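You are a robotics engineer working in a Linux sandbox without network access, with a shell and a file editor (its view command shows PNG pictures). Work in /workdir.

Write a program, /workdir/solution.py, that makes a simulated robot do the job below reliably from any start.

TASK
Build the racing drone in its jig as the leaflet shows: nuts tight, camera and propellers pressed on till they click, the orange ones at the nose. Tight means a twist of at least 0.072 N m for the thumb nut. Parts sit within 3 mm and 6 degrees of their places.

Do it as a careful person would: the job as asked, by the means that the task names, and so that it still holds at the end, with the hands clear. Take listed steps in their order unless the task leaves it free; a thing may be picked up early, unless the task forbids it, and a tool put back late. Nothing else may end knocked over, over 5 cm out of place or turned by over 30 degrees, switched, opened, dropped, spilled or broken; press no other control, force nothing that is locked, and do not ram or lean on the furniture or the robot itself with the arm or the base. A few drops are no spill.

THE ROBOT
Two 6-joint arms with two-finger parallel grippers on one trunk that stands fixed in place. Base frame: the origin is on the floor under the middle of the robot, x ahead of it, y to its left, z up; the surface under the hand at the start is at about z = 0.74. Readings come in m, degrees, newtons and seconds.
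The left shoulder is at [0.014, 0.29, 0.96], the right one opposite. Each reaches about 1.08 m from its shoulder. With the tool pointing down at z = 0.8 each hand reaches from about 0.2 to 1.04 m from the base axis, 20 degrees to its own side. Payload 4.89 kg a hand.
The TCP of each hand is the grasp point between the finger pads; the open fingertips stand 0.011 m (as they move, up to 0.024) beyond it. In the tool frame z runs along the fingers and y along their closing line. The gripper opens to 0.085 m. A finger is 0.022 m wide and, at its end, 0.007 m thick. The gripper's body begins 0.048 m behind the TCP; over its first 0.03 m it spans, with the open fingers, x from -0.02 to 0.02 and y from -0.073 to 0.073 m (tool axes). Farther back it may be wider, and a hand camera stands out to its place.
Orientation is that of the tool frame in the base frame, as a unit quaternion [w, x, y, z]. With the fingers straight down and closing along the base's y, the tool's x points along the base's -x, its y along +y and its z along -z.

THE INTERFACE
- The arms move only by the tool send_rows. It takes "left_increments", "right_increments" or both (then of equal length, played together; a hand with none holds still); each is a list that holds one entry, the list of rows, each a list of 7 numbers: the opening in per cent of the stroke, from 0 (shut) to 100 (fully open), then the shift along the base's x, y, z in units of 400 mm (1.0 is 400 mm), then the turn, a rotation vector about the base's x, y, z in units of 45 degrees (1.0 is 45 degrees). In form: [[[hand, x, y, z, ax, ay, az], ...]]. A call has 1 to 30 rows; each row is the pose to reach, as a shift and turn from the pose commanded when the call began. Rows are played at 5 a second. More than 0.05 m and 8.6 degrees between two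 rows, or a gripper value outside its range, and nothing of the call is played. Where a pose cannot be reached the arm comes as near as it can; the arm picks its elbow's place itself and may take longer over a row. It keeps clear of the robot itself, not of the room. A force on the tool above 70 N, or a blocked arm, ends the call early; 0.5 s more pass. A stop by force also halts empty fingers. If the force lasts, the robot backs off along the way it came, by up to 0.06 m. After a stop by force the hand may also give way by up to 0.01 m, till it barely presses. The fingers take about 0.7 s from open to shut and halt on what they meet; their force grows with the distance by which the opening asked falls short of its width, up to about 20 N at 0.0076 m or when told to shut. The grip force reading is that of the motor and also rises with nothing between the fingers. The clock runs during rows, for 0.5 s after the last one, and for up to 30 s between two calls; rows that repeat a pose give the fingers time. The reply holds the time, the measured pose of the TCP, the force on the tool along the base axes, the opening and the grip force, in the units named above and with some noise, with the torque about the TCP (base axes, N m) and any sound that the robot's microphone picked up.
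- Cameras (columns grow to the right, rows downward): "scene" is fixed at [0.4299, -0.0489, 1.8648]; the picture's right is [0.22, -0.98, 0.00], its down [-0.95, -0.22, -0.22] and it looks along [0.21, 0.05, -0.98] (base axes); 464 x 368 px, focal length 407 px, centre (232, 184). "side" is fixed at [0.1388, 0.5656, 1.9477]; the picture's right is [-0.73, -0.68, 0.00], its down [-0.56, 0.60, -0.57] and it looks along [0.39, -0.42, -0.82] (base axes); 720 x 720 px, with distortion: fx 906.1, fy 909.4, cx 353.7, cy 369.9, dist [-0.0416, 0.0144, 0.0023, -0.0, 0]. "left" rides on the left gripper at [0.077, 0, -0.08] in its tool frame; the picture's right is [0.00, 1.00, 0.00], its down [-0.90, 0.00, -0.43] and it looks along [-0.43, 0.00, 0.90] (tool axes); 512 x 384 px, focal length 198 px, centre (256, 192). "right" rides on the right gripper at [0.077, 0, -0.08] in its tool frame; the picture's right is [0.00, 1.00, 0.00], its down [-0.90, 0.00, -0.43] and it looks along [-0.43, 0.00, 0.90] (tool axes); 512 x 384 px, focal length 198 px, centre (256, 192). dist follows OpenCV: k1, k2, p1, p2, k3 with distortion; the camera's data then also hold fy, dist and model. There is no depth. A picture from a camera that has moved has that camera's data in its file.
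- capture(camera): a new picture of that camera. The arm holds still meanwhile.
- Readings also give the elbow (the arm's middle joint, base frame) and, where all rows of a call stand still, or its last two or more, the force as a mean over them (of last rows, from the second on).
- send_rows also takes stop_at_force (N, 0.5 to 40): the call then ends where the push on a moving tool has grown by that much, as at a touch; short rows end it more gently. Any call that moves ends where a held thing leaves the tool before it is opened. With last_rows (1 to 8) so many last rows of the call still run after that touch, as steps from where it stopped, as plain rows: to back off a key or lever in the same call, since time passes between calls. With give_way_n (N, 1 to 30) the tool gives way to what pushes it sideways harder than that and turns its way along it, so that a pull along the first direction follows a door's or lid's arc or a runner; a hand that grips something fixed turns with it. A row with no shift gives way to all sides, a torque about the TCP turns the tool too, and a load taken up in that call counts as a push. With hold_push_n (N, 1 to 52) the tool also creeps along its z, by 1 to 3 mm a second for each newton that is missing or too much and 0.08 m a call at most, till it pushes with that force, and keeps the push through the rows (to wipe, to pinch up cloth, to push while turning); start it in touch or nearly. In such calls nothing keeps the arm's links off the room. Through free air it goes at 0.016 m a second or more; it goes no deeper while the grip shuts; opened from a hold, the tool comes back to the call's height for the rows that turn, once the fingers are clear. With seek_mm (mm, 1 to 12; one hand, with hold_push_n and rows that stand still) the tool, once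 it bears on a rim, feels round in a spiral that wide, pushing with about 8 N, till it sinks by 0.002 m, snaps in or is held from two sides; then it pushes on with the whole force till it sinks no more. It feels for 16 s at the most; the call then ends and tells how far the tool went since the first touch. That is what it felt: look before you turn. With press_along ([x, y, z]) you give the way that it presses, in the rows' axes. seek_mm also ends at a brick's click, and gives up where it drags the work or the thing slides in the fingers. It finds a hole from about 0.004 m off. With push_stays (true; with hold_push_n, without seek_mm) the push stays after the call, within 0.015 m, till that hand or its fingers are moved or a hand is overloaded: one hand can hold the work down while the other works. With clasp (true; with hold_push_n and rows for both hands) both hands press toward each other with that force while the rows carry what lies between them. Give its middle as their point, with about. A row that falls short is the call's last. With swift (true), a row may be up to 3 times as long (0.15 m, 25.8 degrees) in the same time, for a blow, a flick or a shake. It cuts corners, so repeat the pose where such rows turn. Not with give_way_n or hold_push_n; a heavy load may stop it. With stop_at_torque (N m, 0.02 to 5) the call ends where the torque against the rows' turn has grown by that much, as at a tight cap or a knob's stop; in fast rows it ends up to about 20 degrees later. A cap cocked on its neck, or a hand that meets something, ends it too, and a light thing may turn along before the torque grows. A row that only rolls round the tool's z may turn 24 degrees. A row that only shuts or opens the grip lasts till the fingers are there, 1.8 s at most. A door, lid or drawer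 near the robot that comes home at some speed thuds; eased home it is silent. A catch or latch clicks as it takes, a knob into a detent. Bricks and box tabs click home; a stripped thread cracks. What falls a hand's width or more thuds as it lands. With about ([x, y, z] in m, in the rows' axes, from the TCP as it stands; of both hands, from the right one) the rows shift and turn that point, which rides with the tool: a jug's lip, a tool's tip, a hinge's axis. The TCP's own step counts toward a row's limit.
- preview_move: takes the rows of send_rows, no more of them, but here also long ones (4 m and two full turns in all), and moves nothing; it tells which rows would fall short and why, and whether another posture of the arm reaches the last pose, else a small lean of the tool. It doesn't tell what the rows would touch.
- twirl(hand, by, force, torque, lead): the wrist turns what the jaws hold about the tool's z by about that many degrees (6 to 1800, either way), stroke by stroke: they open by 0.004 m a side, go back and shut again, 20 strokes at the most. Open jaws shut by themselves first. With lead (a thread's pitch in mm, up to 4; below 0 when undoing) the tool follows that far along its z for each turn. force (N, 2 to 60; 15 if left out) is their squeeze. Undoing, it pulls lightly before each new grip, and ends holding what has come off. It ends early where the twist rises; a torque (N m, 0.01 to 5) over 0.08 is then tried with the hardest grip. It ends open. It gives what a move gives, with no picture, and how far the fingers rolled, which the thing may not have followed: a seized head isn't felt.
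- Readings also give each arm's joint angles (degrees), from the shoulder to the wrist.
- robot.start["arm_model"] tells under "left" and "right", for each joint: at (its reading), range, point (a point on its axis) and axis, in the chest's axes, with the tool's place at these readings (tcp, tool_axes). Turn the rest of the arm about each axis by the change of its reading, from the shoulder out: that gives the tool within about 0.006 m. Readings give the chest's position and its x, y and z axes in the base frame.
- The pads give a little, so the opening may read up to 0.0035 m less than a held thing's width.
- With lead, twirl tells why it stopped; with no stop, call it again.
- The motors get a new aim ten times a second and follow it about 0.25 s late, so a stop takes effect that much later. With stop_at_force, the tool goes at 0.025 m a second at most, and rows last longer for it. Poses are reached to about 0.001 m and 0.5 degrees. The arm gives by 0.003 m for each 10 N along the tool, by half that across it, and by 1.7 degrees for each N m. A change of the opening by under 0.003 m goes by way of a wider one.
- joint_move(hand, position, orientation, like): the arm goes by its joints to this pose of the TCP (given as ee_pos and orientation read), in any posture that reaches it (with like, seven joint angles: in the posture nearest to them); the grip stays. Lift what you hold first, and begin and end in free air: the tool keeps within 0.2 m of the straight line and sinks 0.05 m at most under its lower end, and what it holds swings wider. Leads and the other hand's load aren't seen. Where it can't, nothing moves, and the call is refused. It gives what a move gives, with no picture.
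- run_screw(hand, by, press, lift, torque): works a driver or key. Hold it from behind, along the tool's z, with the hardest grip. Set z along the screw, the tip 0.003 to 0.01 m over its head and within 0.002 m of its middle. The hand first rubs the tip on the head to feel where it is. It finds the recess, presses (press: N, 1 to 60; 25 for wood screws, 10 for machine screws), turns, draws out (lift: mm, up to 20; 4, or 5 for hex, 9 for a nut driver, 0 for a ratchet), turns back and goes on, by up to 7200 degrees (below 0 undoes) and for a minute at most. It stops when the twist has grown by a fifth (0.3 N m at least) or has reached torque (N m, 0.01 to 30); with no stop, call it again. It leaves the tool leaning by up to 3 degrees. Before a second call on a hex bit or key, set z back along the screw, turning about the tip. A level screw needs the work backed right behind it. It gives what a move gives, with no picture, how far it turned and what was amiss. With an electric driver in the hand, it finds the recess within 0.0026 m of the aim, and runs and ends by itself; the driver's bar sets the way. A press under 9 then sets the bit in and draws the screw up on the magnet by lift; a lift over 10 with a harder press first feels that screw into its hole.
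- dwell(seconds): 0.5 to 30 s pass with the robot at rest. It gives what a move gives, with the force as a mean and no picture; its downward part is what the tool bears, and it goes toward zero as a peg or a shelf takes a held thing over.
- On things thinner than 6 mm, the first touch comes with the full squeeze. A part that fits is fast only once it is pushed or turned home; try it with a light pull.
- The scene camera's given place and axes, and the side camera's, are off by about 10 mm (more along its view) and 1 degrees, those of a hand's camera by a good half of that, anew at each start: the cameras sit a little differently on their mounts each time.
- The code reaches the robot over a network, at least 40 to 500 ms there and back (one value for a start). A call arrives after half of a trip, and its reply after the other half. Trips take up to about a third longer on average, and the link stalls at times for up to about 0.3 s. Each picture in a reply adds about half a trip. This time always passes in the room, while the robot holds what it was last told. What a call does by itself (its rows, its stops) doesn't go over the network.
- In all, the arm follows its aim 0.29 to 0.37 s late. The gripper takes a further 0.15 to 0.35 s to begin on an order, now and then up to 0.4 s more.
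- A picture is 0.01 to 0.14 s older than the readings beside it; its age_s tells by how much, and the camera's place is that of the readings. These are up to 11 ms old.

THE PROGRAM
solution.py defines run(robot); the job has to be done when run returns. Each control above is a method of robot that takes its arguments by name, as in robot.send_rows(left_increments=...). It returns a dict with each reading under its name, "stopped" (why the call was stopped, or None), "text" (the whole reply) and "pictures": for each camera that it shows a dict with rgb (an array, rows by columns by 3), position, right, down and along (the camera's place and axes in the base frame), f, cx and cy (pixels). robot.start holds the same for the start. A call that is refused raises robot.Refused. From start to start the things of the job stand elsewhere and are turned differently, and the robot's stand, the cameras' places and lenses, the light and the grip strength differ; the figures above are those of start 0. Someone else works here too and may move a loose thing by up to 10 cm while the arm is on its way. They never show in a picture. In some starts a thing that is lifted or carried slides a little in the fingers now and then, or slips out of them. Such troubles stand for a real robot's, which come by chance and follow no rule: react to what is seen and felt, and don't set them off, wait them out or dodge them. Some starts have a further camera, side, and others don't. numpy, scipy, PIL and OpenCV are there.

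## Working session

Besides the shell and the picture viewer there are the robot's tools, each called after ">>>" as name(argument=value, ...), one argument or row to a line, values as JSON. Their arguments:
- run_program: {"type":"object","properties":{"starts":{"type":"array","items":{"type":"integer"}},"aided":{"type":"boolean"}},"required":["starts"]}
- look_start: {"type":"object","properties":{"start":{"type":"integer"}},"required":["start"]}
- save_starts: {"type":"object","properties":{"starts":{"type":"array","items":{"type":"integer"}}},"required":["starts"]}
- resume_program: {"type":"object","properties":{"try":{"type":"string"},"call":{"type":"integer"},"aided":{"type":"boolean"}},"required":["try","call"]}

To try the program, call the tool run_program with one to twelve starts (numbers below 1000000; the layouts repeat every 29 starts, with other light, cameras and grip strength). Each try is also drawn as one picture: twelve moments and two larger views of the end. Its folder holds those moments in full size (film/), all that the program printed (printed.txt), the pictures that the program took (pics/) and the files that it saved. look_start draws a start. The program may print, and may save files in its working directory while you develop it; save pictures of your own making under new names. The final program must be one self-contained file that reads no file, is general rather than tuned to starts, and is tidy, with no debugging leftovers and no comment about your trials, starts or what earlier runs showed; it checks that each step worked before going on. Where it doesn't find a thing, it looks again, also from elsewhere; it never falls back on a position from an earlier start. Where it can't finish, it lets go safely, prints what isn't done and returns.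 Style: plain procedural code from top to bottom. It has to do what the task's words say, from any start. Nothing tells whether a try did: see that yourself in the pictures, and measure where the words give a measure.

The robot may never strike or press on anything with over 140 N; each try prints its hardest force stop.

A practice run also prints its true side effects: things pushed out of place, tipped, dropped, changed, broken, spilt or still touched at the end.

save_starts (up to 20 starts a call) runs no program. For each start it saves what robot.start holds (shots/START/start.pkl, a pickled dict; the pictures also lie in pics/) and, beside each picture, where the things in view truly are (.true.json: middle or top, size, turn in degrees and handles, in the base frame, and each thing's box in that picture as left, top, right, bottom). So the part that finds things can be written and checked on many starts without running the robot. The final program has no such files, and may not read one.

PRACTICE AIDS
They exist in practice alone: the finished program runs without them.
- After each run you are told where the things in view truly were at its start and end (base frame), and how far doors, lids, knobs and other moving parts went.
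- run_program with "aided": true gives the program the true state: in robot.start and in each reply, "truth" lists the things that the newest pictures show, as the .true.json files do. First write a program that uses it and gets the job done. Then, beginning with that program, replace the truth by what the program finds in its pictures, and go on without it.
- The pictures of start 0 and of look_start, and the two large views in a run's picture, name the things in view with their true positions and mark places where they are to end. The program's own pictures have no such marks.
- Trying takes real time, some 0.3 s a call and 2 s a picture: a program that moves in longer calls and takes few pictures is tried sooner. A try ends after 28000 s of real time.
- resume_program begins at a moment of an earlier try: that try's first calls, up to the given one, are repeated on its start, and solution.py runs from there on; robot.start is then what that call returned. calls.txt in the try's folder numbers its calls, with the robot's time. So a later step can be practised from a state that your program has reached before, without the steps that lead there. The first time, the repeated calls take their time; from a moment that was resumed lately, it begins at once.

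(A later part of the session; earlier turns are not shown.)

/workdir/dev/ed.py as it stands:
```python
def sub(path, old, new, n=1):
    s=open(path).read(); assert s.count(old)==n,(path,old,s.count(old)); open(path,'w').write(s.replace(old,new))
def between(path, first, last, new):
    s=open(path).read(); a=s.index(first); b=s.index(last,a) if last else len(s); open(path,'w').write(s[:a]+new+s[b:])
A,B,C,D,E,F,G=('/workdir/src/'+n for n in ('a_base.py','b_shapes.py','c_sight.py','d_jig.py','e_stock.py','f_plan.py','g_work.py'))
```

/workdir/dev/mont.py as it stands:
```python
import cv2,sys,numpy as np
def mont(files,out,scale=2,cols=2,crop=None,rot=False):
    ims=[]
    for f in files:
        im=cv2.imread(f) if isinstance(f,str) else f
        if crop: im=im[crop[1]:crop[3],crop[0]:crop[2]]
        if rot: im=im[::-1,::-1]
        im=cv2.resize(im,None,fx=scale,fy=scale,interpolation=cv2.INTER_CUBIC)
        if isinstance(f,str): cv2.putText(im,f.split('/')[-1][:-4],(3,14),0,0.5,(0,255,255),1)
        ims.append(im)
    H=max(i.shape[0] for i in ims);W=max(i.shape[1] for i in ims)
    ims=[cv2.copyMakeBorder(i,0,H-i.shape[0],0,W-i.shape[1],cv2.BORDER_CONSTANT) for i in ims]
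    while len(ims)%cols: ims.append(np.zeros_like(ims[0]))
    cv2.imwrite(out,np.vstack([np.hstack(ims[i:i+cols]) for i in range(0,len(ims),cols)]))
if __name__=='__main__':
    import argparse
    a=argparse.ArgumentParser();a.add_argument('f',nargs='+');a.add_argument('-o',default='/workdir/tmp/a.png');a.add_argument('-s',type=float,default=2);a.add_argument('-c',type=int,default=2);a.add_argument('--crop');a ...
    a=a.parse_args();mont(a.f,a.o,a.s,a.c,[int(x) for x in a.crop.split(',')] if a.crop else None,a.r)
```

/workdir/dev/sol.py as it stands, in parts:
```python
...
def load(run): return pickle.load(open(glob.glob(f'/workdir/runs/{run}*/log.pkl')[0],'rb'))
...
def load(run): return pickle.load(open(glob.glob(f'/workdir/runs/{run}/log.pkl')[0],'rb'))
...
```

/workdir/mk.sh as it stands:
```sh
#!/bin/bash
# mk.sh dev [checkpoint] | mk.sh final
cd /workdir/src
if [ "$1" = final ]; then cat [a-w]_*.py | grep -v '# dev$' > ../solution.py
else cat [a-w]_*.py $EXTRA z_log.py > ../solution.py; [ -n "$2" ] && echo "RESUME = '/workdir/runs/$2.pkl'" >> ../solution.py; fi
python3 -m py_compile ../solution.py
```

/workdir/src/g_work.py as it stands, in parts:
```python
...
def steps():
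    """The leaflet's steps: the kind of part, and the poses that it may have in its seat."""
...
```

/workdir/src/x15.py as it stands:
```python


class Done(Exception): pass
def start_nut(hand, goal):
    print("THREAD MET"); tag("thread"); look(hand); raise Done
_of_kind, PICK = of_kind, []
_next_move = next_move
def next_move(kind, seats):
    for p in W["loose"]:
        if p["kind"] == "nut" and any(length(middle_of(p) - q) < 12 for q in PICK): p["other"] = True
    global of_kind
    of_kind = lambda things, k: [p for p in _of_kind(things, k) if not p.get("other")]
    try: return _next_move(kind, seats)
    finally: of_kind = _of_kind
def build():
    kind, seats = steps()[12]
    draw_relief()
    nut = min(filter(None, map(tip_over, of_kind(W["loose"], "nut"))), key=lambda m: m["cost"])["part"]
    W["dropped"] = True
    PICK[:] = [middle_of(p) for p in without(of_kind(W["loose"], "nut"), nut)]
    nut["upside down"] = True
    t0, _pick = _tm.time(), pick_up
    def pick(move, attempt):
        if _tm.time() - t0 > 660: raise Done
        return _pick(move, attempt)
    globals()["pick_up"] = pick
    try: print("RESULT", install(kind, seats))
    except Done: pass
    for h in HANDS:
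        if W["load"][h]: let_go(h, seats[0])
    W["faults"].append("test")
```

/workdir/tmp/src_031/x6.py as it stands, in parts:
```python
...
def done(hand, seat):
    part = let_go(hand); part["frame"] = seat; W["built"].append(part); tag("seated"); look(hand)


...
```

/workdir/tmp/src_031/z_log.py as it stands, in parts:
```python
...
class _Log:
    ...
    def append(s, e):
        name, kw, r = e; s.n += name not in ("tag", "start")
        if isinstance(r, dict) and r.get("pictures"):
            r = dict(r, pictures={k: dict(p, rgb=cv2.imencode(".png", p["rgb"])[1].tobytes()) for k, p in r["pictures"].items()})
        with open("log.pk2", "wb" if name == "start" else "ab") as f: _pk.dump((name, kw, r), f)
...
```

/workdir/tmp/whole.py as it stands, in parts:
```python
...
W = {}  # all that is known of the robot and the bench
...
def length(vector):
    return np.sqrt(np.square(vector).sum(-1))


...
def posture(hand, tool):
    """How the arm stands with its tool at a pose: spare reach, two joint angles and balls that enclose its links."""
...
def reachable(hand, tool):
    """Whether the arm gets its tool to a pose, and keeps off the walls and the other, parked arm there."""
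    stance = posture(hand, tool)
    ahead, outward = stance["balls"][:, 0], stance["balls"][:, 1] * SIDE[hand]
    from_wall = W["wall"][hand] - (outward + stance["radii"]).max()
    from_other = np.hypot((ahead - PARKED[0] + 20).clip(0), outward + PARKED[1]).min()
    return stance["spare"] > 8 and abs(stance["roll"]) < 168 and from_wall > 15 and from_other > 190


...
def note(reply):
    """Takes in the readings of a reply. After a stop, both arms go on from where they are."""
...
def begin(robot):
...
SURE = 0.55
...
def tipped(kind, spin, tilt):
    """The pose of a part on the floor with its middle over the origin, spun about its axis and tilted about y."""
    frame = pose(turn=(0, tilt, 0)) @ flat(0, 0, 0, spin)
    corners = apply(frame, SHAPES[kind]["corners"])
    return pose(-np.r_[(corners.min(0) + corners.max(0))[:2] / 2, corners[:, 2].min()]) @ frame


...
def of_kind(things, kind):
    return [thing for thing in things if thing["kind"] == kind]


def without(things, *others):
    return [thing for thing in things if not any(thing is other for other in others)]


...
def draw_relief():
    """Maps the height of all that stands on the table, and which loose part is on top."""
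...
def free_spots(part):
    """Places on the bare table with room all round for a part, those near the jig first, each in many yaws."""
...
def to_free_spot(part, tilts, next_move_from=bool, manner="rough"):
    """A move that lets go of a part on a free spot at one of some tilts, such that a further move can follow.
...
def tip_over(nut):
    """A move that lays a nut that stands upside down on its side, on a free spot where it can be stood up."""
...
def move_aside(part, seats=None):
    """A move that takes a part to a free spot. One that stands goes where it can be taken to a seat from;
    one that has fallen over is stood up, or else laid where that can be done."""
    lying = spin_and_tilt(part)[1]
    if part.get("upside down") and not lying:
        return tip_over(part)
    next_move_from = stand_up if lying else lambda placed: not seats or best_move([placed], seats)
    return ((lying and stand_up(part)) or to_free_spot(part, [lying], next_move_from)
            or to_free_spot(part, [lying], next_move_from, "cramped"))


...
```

```bash
cd /workdir && ./mk.sh final; for s in 2 31; do echo "== $s"; grep -E "^MOVE|touch|seek|THREAD|LOST|RESULT|failed|NO MOVE|Error" runs/035_start$s/out.txt | sed -E 's/: err.* gap/ gap/; s/stopped in row [0-9]+ \((left|right) hand\): //; s/ -> .*//' | cut -c1-110; done; diff tmp/solution_031.py solution.py; awk 'length>120' solution.py | wc -l
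```

```text
== 2
MOVE nut right aside 3 [ 696.52 -409.61  739.3    -5.  ] [0 0] tool [-5.    5.23 59.77]
MOVE nut right aside 9 [ 462.95 -162.    747.45    0.  ] [ 0 90] tool [180.   0.   0.]
MOVE nut right final 8 [ 460.  -102.   739.3  -30. ] [0 0] tool [150.   0.   0.]
  #103 t=198.4 r=5 touch -3.7 side [ 0.42 -0.03] gap 14.0
MOVE nut right aside 0 [468.  -98.  739.3 -30. ] [0 0] tool [150.   -30.   -51.96]
MOVE nut right aside 36 [468.97 -97.24 739.3  -30.  ] [0 0] tool [150.   -30.   -51.96]
MOVE nut right aside 71 [469.01 -97.38 739.3  -30.  ] [0 0] tool [150.   -30.   -51.96]
MOVE nut right aside 106 [468.91 -97.26 739.3  -30.  ] [0 0] tool [150.   -30.   -51.96]
MOVE nut right aside 141 [469.16 -97.36 739.3  -30.  ] [0 0] tool [150.   -30.   -51.96]
MOVE nut right aside 176 [469.09 -97.62 739.3  -30.  ] [0 0] tool [150.   -30.   -51.96]
MOVE nut right aside 211 [468.98 -97.41 739.3  -30.  ] [0 0] tool [150.   -30.   -51.96]
MOVE nut right aside 246 [469.01 -97.39 739.3  -30.  ] [0 0] tool [150.   -30.   -51.96]
MOVE nut right aside 281 [468.93 -97.3  739.3  -30.  ] [0 0] tool [150.   -30.   -51.96]
MOVE nut right aside 316 [468.83 -97.38 739.3  -30.  ] [0 0] tool [150.   -30.   -51.96]
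MOVE nut right aside 351 [469.14 -97.44 739.3  -30.  ] [0 0] tool [150.   -30.   -51.96]
MOVE nut right aside 386 [468.93 -97.52 739.3  -30.  ] [0 0] tool [150.   -30.   -51.96]
MOVE nut right aside 421 [469.17 -97.6  739.3  -30.  ] [0 0] tool [150.   -30.   -51.96]
MOVE nut right aside 456 [469.   -97.32 739.3  -30.  ] [0 0] tool [150.   -30.   -51.96]
MOVE nut right aside 491 [468.91 -97.4  739.3  -30.  ] [0 0] tool [150.   -30.   -51.96]
MOVE nut right aside 526 [469.06 -97.14 739.3  -30.  ] [0 0] tool [150.   -30.   -51.96]
MOVE nut right aside 561 [469.05 -97.37 739.3  -30.  ] [0 0] tool [150.   -30.   -51.96]
MOVE nut right aside 596 [469.07 -97.48 739.3  -30.  ] [0 0] tool [150.   -30.   -51.96]
MOVE nut right aside 631 [469.21 -97.32 739.3  -30.  ] [0 0] tool [150.   -30.   -51.96]
MOVE nut right aside 666 [468.95 -97.49 739.3  -30.  ] [0 0] tool [150.   -30.   -51.96]
MOVE nut right aside 701 [469.24 -97.35 739.3  -30.  ] [0 0] tool [150.   -30.   -51.96]
RESULT False
== 31
MOVE nut right aside 3 [ 696.56 -409.83  739.3     5.  ] [0 0] tool [ 5.   -5.23 59.77]
MOVE nut right aside 9 [ 462.95 -162.    747.45    0.  ] [ 0 90] tool [180.   0.   0.]
MOVE nut right final 8 [ 460.  -102.   739.3  -30. ] [0 0] tool [150.   0.   0.]
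  #101 t=196.3 r=6 touch -4.0 side [0.39 0.34] gap 14.0
MOVE nut right aside 0 [468.  -98.  739.3 -30. ] [0 0] tool [150.   -30.   -51.96]
MOVE nut right aside 36 [468.66 -98.11 739.3  -30.  ] [0 0] tool [150.   -30.   -51.96]
MOVE nut right aside 71 [468.45 -98.16 739.3  -30.  ] [0 0] tool [150.   -30.   -51.96]
MOVE nut right aside 106 [468.73 -98.21 739.3  -30.  ] [0 0] tool [150.   -30.   -51.96]
MOVE nut right aside 141 [468.53 -98.2  739.3  -30.  ] [0 0] tool [150.   -30.   -51.96]
MOVE nut right aside 176 [468.37 -98.17 739.3  -30.  ] [0 0] tool [150.   -30.   -51.96]
MOVE nut right aside 211 [468.63 -98.43 739.3  -30.  ] [0 0] tool [150.   -30.   -51.96]
MOVE nut right aside 246 [468.63 -98.31 739.3  -30.  ] [0 0] tool [150.   -30.   -51.96]
MOVE nut right aside 281 [468.56 -98.18 739.3  -30.  ] [0 0] tool [150.   -30.   -51.96]
MOVE nut right aside 316 [468.67 -98.15 739.3  -30.  ] [0 0] tool [150.   -30.   -51.96]
MOVE nut right aside 351 [468.79 -98.12 739.3  -30.  ] [0 0] tool [150.   -30.   -51.96]
MOVE nut right aside 386 [468.65 -98.09 739.3  -30.  ] [0 0] tool [150.   -30.   -51.96]
MOVE nut right aside 421 [468.52 -98.26 739.3  -30.  ] [0 0] tool [150.   -30.   -51.96]
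MOVE nut right aside 456 [468.64 -98.25 739.3  -30.  ] [0 0] tool [150.   -30.   -51.96]
MOVE nut right aside 491 [468.85 -98.44 739.3  -30.  ] [0 0] tool [150.   -30.   -51.96]
MOVE nut right aside 526 [468.67 -98.14 739.3  -30.  ] [0 0] tool [150.   -30.   -51.96]
MOVE nut right aside 561 [468.49 -98.18 739.3  -30.  ] [0 0] tool [150.   -30.   -51.96]
MOVE nut right aside 596 [468.87 -98.31 739.3  -30.  ] [0 0] tool [150.   -30.   -51.96]
MOVE nut right aside 631 [468.65 -98.07 739.3  -30.  ] [0 0] tool [150.   -30.   -51.96]
MOVE nut right aside 666 [468.73 -98.33 739.3  -30.  ] [0 0] tool [150.   -30.   -51.96]
MOVE nut right aside 701 [468.6  -98.27 739.3  -30.  ] [0 0] tool [150.   -30.   -51.96]
RESULT False
1152c1152
<     ("nut", 90): ([(0, 0, 13), (0, 0, -3), (0, 7, 5), (0, -7, 5)], [35, 145]),
---
>     ("nut", 90): ([(0, 0, 13), (0, 0, -3), (0, 7, 5), (0, -7, 5)], [35]),
1188c1188,1189
<     Fine holds serve to seat it, rough ones to shift it and cramped ones to get it out of a tight place."""
---
>     Fine holds serve to seat it, rough ones to shift it, cramped ones to get it out of a tight place
>     and slanted ones to tip a nut over."""
1189a1191,1192
>     if manner == "slanted":
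>         return [(0, 15, flat(0, 0, 0, yaw) @ hold_at(-1.5, 15, 2, 0, -60)) for yaw in range(0, 360, 90)]
1224c1227
<               for part in parts if manner != "fine" or not part.get("awkward")
---
>               for part in parts if manner != "fine" or not (part.get("awkward") or part.get("upside down"))
1274a1278,1287
> def tip_over(nut):
>     """A move that lays a nut that stands upside down on its side, on a free spot where it can be stood up."""
>     for spots in free_spots(nut):
>         goals = [spot @ tipped("nut", spin, 75) for spot in spots for spin in range(0, 360, 90)]
>         if move := best_move([nut], goals, "slanted"):
>             x, y = -move["goal"][:2, 2]  # the way that its true top then faces
>             return {**move, "rest": spots[0] @ flat(0, 0, 0, np.degrees(np.arctan2(y, x))) @ tipped("nut", 0, 90)}
>     return None
> 
> 
1278a1292,1293
>     if part.get("upside down") and not lying:
>         return tip_over(part)
1426a1442,1446
>     if part.get("upside down"):
>         ready = inspect(part) and travel(hand, drawn_back(move, 26), width + OPENING)
>         if not ready:
>             part.setdefault("failures", []).append(move["hold"])
>         return ready
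1522c1542
<     return {"kind": load["kind"], "frame": frame, "score": SURE}
---
>     return {"kind": load["kind"], "frame": frame, "score": SURE, "upside down": load.get("met no thread")}
1572a1593,1597
> def is_right_down(hand, goal):
>     """Whether the load has sunk all the way to its seat. Unturned, a nut does so only if it is upside down."""
>     return W["tool"][hand][2, 3] < goal[2, 3] + 1.2 and apart(W["tool"][hand], goal)[0] < 4
> 
> 
1626c1651,1652
<     kind, goal = W["load"][hand]["kind"], seat @ W["load"][hand]["hold"]
---
>     load = W["load"][hand]
>     kind, goal = load["kind"], seat @ load["hold"]
1632c1658,1660
<     if (wary and has_slid(hand)) or not slip_on(hand, goal):
---
>     went_on = not (wary and has_slid(hand)) and slip_on(hand, goal)
>     load["met no thread"] = kind == "nut" and is_right_down(hand, goal)
>     if load["met no thread"] or not went_on:
1804c1832
<     for attempt in range(18):
---
>     for attempt in range(24):
0
```

```bash
cd /workdir && cat > tmp/q.py <<'E'
import sys; sys.path.insert(0,'/workdir/dev')
from sol import *
import pickle
def entries(run):
    with open(f'/workdir/runs/{run}/log.pk2','rb') as f:
        while True:
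            try: yield pickle.load(f)
            except EOFError: return
for run in ['035_start2','034_start8','034_start4','033_start2','033_start5']+[os.path.basename(d) for d in sorted(glob.glob('/workdir/runs/030_*'))]:
    ok=[];bad=[]
    for name,kw,rep in entries(run):
        if name=='start': begin(types.SimpleNamespace(start=rep)); continue
        if name!='send_rows': continue
        note(rep); h='left' if 'left_increments' in kw else 'right'
        b=posture(h,W['tool'][h])['balls'][1:]
        d=length(b[:,:2]); (bad if "robot's body" in rep['text'] else ok).append((round(d.min()),int(d.argmin()),b[d.argmin()].round().tolist()))
    print(run,'ok',sorted(ok)[:1],'bad',len(bad),sorted(bad)[-1:])
E
timeout 120 python3 tmp/q.py
```

```text
035_start2 ok [(220, 1, [207.0, -73.0, 885.0])] bad 21 [(182, 1, [175.0, -50.0, 949.0])]
034_start8 ok [(171, 1, [155.0, -74.0, 925.0])] bad 0 []
034_start4 ok [(402, 1, [387.0, -110.0, 1094.0])] bad 0 []
033_start2 ok [(177, 1, [170.0, -50.0, 889.0])] bad 0 []
033_start5 ok [(286, 1, [279.0, 65.0, 1094.0])] bad 0 []
030_start205 ok [(346, 1, [296.0, 181.0, 1233.0])] bad 0 []
030_start207 ok [(423, 1, [387.0, 173.0, 1093.0])] bad 0 []
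030_start208 ok [(342, 1, [311.0, -144.0, 1033.0])] bad 0 []
030_start212 ok [(414, 1, [339.0, 237.0, 1094.0])] bad 0 []
030_start213 ok [(296, 1, [277.0, -106.0, 1043.0])] bad 0 []
030_start215 ok [(311, 1, [285.0, 124.0, 1007.0])] bad 0 []
030_start218 ok [(357, 1, [321.0, -156.0, 1096.0])] bad 0 []
030_start219 ok [(407, 1, [341.0, -223.0, 1234.0])] bad 0 []
030_start221 ok [(391, 1, [369.0, -129.0, 1094.0])] bad 0 []
030_start225 ok [(386, 1, [375.0, 92.0, 1032.0])] bad 0 []
030_start229 ok [(441, 1, [308.0, 316.0, 1271.0])] bad 0 []
030_start231 ok [(272, 1, [270.0, 34.0, 1008.0])] bad 0 []
```

```bash
cd /workdir && python3 - <<'E'
import sys
sys.path.insert(0,'/workdir/dev')
from ed import *
sub(A,'''    """Whether the arm gets its tool to a pose, and keeps off the walls and the other, parked arm there."""''',
'''    """Whether the arm gets its tool to a pose, and keeps off the walls, the trunk and the other, parked arm there."""''')
sub(A,'''    return stance["spare"] > 8 and abs(stance["roll"]) < 168 and from_wall > 15 and from_other > 190
''','''    from_trunk = np.hypot(ahead, outward)[1:].min()
    return (stance["spare"] > 8 and abs(stance["roll"]) < 168
            and from_wall > 15 and from_other > 190 and from_trunk > 225)
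''')
sub(F,'''        return tip_over(part)
''','''        return (len(part.get("failures", [])) < 3 and tip_over(part)) or to_free_spot(part, [0], tip_over)
''')
sub(F,'''    one that has fallen over is stood up, or else laid where that can be done."""''',
'''    one that has fallen over is stood up and an upside-down nut tipped over, or else put where that can be done."""''')
sub(G,'''    return {"kind": load["kind"], "frame": frame, "score": SURE, "upside down": load.get("met no thread")}
''','''    unturned = frame[2, :3] @ load["frame"][2, :3] > 0.9
    return {"kind": load["kind"], "frame": frame, "score": SURE, "upside down": unturned and load.get("upside down")}
''')
sub(G,'load["met no thread"]','load["upside down"]',2)
E
cat > tmp/t_tip.py <<'E'
import sys; sys.path.insert(0,'/workdir/dev')
from sol import *
for run,l in (('035_start2',2),('034_start8',8),('034_start4',4),('033_start5',5)):
    st=pickle.load(open(f'/workdir/shots/{l}/start.pkl','rb')); begin(types.SimpleNamespace(start=st))
    W.update(pickle.load(open(sorted(glob.glob(f'/workdir/runs/030_start{ {2:205,8:208,4:207,5:208}[l]}/ck*.pkl'),key=lambda f:int(f.split('ck')[-1][:-4]))[14],'rb')))
    W['bench']=np.kron(W['bench'],np.ones((4,4))).astype(np.float32); W['dropped']=True
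    base=without(W['loose'],*of_kind(W['loose'],'nut')); kind,seats=steps()[14]
    W['loose']=list(base); draw_relief()
    if l==8: continue
    for spots in free_spots({'kind':'nut','frame':seats[0]})[:5]:
        nut={'kind':'nut','frame':spots[11]@tipped('nut',0,0),'score':1,'upside down':True}; out=[]; t=time.time()
        for k in range(6):
            W['loose']=base+[nut]; m,final=next_move('nut',seats)
            if not m: out.append(None); break
            out.append((m['part']['kind'][:4],m['hand'][0],round(m['cost']),m['goal'][:2,3].round().tolist(),round(m['goal'][2,2],1),final))
            if final: break
            if m['part'] is not nut: base=without(base,m['part'])+[{'kind':m['part']['kind'],'frame':m['rest'],'score':1}]; continue
            nut={'kind':'nut','frame':m['rest'],'score':1,'upside down':m['rest'][2,:3]@nut['frame'][2,:3]>.9 and nut['upside down']}
        print(l,spots[0][:2,3],round(time.time()-t,1),str(out).replace('np.float64','').replace(' ',''))
E
timeout 200 python3 tmp/t_tip.py; EXTRA=x15.py ./mk.sh dev
```

```text
2 [468. -98.] 0.8 [('nut','r',2,[424.0,-110.0],(1.0),False),('nut','r',3,[468.0,-103.0],(0.3),False),('nut','l',8,[424.0,-107.0],(0.8),False),('nut','r',9,[583.0,-114.0],(1.0),True)]
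2 [ 464. -170.] 0.3 [('nut','r',2,[458.0,-106.0],(0.3),False),('nut','l',7,[417.0,-107.0],(0.8),False),('nut','r',9,[583.0,-114.0],(1.0),True)]
2 [ 400. -118.] 0.3 [('nut','r',2,[446.0,-106.0],(0.3),False),('nut','l',7,[405.0,-107.0],(0.8),False),('nut','r',10,[583.0,-114.0],(1.0),True)]
2 [468.  18.] 0.3 [('nut','r',5,[458.0,-102.0],(0.3),False),('nut','l',7,[417.0,-103.0],(0.8),False),('nut','r',9,[583.0,-114.0],(1.0),True)]
2 [392.   6.] 0.4 [('nut','l',6,[464.0,-96.0],(0.3),False),('nut','l',18,[417.0,-103.0],(0.8),False),('nut','r',9,[583.0,-114.0],(1.0),True)]
4 [568.  10.] 0.4 [('nut','r',2,[526.0,30.0],(0.3),False),('nut','l',8,[567.0,13.0],(0.8),False),('nut','r',9,[683.0,-14.0],(1.0),True)]
4 [568.  82.] 0.4 [('nut','l',7,[558.0,30.0],(0.3),False),('nut','l',6,[544.0,-3.0],(0.8),False),('nut','r',9,[683.0,-14.0],(1.0),True)]
4 [568. -62.] 0.4 [('nut','r',4,[558.0,-6.0],(0.3),False),('nut','l',10,[548.0,45.0],(0.8),False),('nut','r',10,[683.0,-14.0],(1.0),True)]
4 [504.  42.] 0.3 [('nut','l',5,[550.0,30.0],(0.3),False),('nut','r',2,[559.0,-21.0],(0.8),False),('nut','r',9,[683.0,-14.0],(1.0),True)]
4 [504. -30.] 0.4 [('nut','r',13,[540.0,8.0],(0.3),False),('nut','l',9,[568.0,43.0],(0.8),False),('nut','r',10,[683.0,-14.0],(1.0),True)]
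5 [468. -38.] 0.4 [('nut','r',2,[442.0,-2.0],(0.3),False),('nut','l',6,[460.0,-39.0],(0.8),False),('nut','r',9,[583.0,-64.0],(1.0),True)]
5 [ 468. -110.] 0.8 [('nut','r',3,[460.0,-50.0],(1.0),False),('nut','l',15,[448.0,-1.0],(0.3),False),('nut','r',5,[463.0,-49.0],(0.8),False),('nut','r',9,[583.0,-64.0],(1.0),True)]
5 [468.  34.] 0.7 [('nut','l',3,[460.0,-14.0],(1.0),False),('nut','r',2,[458.0,-66.0],(0.3),False),('nut','l',9,[467.0,-15.0],(0.8),False),('nut','r',10,[583.0,-64.0],(1.0),True)]
5 [400.   6.] 0.3 [('nut','l',5,[454.0,-18.0],(0.3),False),('nut','r',2,[463.0,-69.0],(0.8),False),('nut','r',9,[583.0,-64.0],(1.0),True)]
5 [364. -58.] 0.4 [('nut','l',6,[458.0,-30.0],(0.3),False),('nut','r',2,[463.0,7.0],(0.8),False),('nut','r',11,[583.0,-64.0],(1.0),True)]
```

>>> run_program(
  starts=[2,5,31],
)

```text
start 2: the program ran to its end; ended at 317 s after 167 calls; force stops 0; side effects: none; picture: runs/036_start2/film.png
truly, at the start (base frame, m): motor arm middle [0.589, 0.17, 0.757], turned -76.0 degrees; motor arm middle [0.448, 0.253, 0.757], turned 36.0 degrees; motor arm middle [0.474, 0.122, 0.757], turned 90.0 degrees; motor arm middle [0.698, 0.207, 0.757], turned 178.0 degrees; speed controller middle [0.427, -0.047, 0.744], turned 110.0 degrees; flight controller middle [0.715, 0.27, 0.744], turned 58.0 degrees; standoff middle [0.415, -0.296, 0.755], turned 154.0 degrees; standoff middle [0.466, -0.286, 0.755], turned 125.0 degrees; standoff middle [0.747, -0.485, 0.755], turned -37.0 degrees; standoff middle [0.797, -0.281, 0.755], turned 155.0 degrees; top plate middle [0.47, -0.525, 0.745], turned -96.0 degrees; push-on propeller middle [0.521, -0.357, 0.748], turned -14.0 degrees; push-on propeller middle [0.629, -0.336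, 0.748], turned -86.0 degrees; push-on propeller middle [0.561, -0.201, 0.748], turned -2.0 degrees; push-on propeller middle [0.695, -0.286, 0.748], turned -97.0 degrees; thumb nut middle [0.696, -0.409, 0.745], turned 56.0 degrees
truly, at the end (base frame, m): motor arm middle [0.589, 0.17, 0.757], turned -76.0 degrees; motor arm middle [0.448, 0.253, 0.757], turned 36.0 degrees; motor arm middle [0.474, 0.122, 0.757], turned 90.0 degrees; motor arm middle [0.698, 0.207, 0.757], turned 178.0 degrees; speed controller middle [0.427, -0.047, 0.744], turned 110.0 degrees; flight controller middle [0.715, 0.27, 0.744], turned 58.0 degrees; standoff middle [0.415, -0.296, 0.755], turned 154.0 degrees; standoff middle [0.466, -0.286, 0.755], turned 125.0 degrees; standoff middle [0.747, -0.485, 0.755], turned -37.0 degrees; standoff middle [0.797, -0.281, 0.755], turned 155.0 degrees; top plate middle [0.47, -0.525, 0.745], turned -96.0 degrees; push-on propeller middle [0.521, -0.357, 0.748], turned -14.0 degrees; push-on propeller middle [0.629, -0.336, 0.748], turned -86.0 degrees; push-on propeller middle [0.561, -0.201, 0.748], turned -2.0 degrees; push-on propeller middle [0.695, -0.286, 0.748], turned -97.0 degrees; thumb nut middle [0.651, -0.045, 0.813], turned 7.0 degrees
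MB 191 real 387 cpu 10 Not done: test

start 5: the program ran to its end; ended at 332 s after 173 calls; force stops 0; side effects: none; picture: runs/036_start5/film.png
truly, at the start (base frame, m): motor arm middle [0.442, 0.158, 0.757], turned -52.0 degrees; motor arm middle [0.512, 0.368, 0.757], turned -174.0 degrees; motor arm middle [0.592, 0.169, 0.757], turned 97.0 degrees; motor arm middle [0.679, 0.221, 0.757], turned 122.0 degrees; speed controller middle [0.737, 0.349, 0.744], turned 48.0 degrees; flight controller middle [0.408, 0.314, 0.744], turned -94.0 degrees; standoff middle [0.798, 0.096, 0.755], turned -140.0 degrees; standoff middle [0.66, -0.474, 0.755], turned -53.0 degrees; standoff middle [0.747, -0.486, 0.755], turned -21.0 degrees; standoff middle [0.882, -0.374, 0.755], turned 83.0 degrees; top plate middle [0.411, -0.388, 0.745], turned 69.0 degrees; push-on propeller middle [0.468, -0.234, 0.748], turned -31.0 degrees; push-on propeller middle [0.649, -0.278, 0.748], turned -98.0 degrees; push-on propeller middle [0.583, -0.274, 0.748], turned -74.0 degrees; push-on propeller middle [0.709, -0.28, 0.748], turned -97.0 degrees; thumb nut middle [0.725, -0.382, 0.745], turned 117.0 degrees
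truly, at the end (base frame, m): motor arm middle [0.442, 0.158, 0.757], turned -52.0 degrees; motor arm middle [0.512, 0.368, 0.757], turned -174.0 degrees; motor arm middle [0.592, 0.169, 0.757], turned 97.0 degrees; motor arm middle [0.679, 0.221, 0.757], turned 122.0 degrees; speed controller middle [0.737, 0.349, 0.744], turned 48.0 degrees; flight controller middle [0.408, 0.314, 0.744], turned -94.0 degrees; standoff middle [0.798, 0.096, 0.755], turned -140.0 degrees; standoff middle [0.66, -0.474, 0.755], turned -53.0 degrees; standoff middle [0.747, -0.486, 0.755], turned -21.0 degrees; standoff middle [0.882, -0.374, 0.755], turned 83.0 degrees; top plate middle [0.411, -0.388, 0.745], turned 69.0 degrees; push-on propeller middle [0.468, -0.234, 0.748], turned -31.0 degrees; push-on propeller middle [0.649, -0.278, 0.748], turned -98.0 degrees; push-on propeller middle [0.583, -0.274, 0.748], turned -74.0 degrees; push-on propeller middle [0.709, -0.28, 0.748], turned -97.0 degrees; thumb nut middle [0.725, -0.382, 0.745], turned 117.0 degrees
MB 191 real 397 cpu 10 Not done: test

start 31: the program ran to its end; ended at 333 s after 173 calls; force stops 0; side effects: none; picture: runs/036_start31/film.png
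truly, at the start (base frame, m): motor arm middle [0.589, 0.17, 0.757], turned -76.0 degrees; motor arm middle [0.448, 0.253, 0.757], turned 36.0 degrees; motor arm middle [0.474, 0.122, 0.757], turned 90.0 degrees; motor arm middle [0.698, 0.207, 0.757], turned 178.0 degrees; speed controller middle [0.427, -0.047, 0.744], turned 110.0 degrees; flight controller middle [0.715, 0.27, 0.744], turned 58.0 degrees; standoff middle [0.415, -0.296, 0.755], turned 154.0 degrees; standoff middle [0.466, -0.286, 0.755], turned 125.0 degrees; standoff middle [0.747, -0.485, 0.755], turned -37.0 degrees; standoff middle [0.797, -0.281, 0.755], turned 155.0 degrees; top plate middle [0.47, -0.525, 0.745], turned -96.0 degrees; push-on propeller middle [0.521, -0.357, 0.748], turned -14.0 degrees; push-on propeller middle [0.629, -0.336, 0.748], turned -86.0 degrees; push-on propeller middle [0.561, -0.201, 0.748], turned -2.0 degrees; push-on propeller middle [0.695, -0.286, 0.748], turned -97.0 degrees; thumb nut middle [0.696, -0.409, 0.745], turned 56.0 degrees
truly, at the end (base frame, m): motor arm middle [0.589, 0.17, 0.757], turned -76.0 degrees; motor arm middle [0.448, 0.253, 0.757], turned 36.0 degrees; motor arm middle [0.474, 0.122, 0.757], turned 90.0 degrees; motor arm middle [0.698, 0.207, 0.757], turned 178.0 degrees; speed controller middle [0.427, -0.047, 0.744], turned 110.0 degrees; flight controller middle [0.715, 0.27, 0.744], turned 58.0 degrees; standoff middle [0.415, -0.296, 0.755], turned 154.0 degrees; standoff middle [0.466, -0.286, 0.755], turned 125.0 degrees; standoff middle [0.747, -0.485, 0.755], turned -37.0 degrees; standoff middle [0.797, -0.281, 0.755], turned 155.0 degrees; top plate middle [0.47, -0.525, 0.745], turned -96.0 degrees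; push-on propeller middle [0.521, -0.357, 0.748], turned -14.0 degrees; push-on propeller middle [0.629, -0.336, 0.748], turned -86.0 degrees; push-on propeller middle [0.561, -0.201, 0.748], turned -2.0 degrees; push-on propeller middle [0.695, -0.286, 0.748], turned -97.0 degrees; thumb nut middle [0.651, -0.045, 0.813], turned 8.0 degrees
MB 190 real 395 cpu 11 Not done: test
```

```bash
cd /workdir && ./mk.sh final; for s in 2 5 31; do echo "== $s"; grep -E "^MOVE|touch|seek|THREAD|LOST|RESULT|failed|NO MOVE|Error" runs/036_start$s/out.txt | sed -E 's/: err.* gap/ gap/; s/stopped in row [0-9]+ \((left|right) hand\): //; s/ -> .*//' | cut -c1-100 | head -16; done; awk 'length>120' solution.py | wc -l; grep -cE "# dev|tag\(|say\(" solution.py
```

```text
== 2
MOVE nut right aside 3 [ 696.7  -409.23  739.3    -5.  ] [0 0] tool [-5.    5.23 59.77]
MOVE nut right aside 10 [ 462.95 -162.    747.45    0.  ] [ 0 90] tool [180.   0.   0.]
MOVE nut right final 8 [ 460.  -102.   739.3  -60. ] [0 0] tool [120.   0.   0.]
  #102 t=197.0 r=5 touch -3.9 side [-0.21 -0.08] gap 13.7
MOVE nut right aside 0 [468.  -94.  739.3 -60. ] [0 0] tool [120.   -51.96 -30.  ]
MOVE nut right aside 8 [ 430.52 -118.37  747.45  120.  ] [ 0 90] tool [-60.  -0.  -0.]
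MOVE nut right final 8 [ 468.  -134.   739.3  120. ] [0 0] tool [-60.  -0.  -0.]
  #163 t=309.3 r=6 touch 0.3 side [0.15 0.27] gap 13.9 FORCE
THREAD MET
== 5
MOVE nut right aside 6 [ 697.1  -434.15  739.3    -5.  ] [0 0] tool [ 85.   -59.77   5.23]
MOVE nut right aside 8 [ 500.   -179.05  747.45   90.  ] [ 0 90] tool [-90.  -0.   0.]
MOVE nut right final 8 [468.  -66.  739.3  90. ] [0 0] tool [-90.  -0.   0.]
  #105 t=204.4 r=6 touch -3.2 side [-0.34  1.01] gap 13.8
MOVE nut right aside 0 [468.  -94.  739.3  90. ] [0 0] tool [-90.  60.  -0.]
MOVE nut left aside 7 [460.   -40.95 747.45 -90.  ] [ 0 90] tool [90.  0. -0.]
MOVE nut left final 8 [444.   -6.  739.3 -90. ] [0 0] tool [90.  0. -0.]
  #169 t=322.9 r=6 touch 0.1 side [-0.24 -0.29] gap 14.1 FORCE
THREAD MET
== 31
MOVE nut right aside 3 [ 696.27 -410.15  739.3    -5.  ] [0 0] tool [-5.    5.23 59.77]
MOVE nut right aside 10 [ 462.95 -162.    747.45    0.  ] [ 0 90] tool [180.   0.   0.]
MOVE nut right final 8 [ 460.  -102.   739.3  -60. ] [0 0] tool [120.   0.   0.]
  #106 t=207.4 r=7 touch -3.6 side [0.33 0.47] gap 14.7
MOVE nut right aside 0 [468.  -98.  739.3 -60. ] [0 0] tool [120.   -51.96 -30.  ]
MOVE nut right aside 8 [ 426.52 -114.37  747.45  120.  ] [ 0 90] tool [-60.  -0.  -0.]
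MOVE nut right final 8 [468.  -98.  739.3 120. ] [0 0] tool [-60.  -0.  -0.]
  #169 t=324.9 r=6 touch 0.4 side [0.4  0.23] gap 13.9 FORCE
THREAD MET
0
0
```

```bash
cd /workdir && ls -la solution.py && wc -l solution.py && python -c "import ast;ast.parse(open('solution.py').read());print('ok')" && grep -n "open(\|truth\|imwrite\|DEV\|debug" solution.py | head; md5sum solution.py
```

```text
-rw-r--r-- 1 agent agent 95550 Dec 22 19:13 solution.py
1902 solution.py
ok
ac99505cc83b3f3010a7be9f268e53ee  solution.py
```

```bash
cd /workdir && md5sum solution.py && ls runs | tail -5
```

```text
ac99505cc83b3f3010a7be9f268e53ee  solution.py
035_start2
035_start31
036_start2
036_start31
036_start5
```

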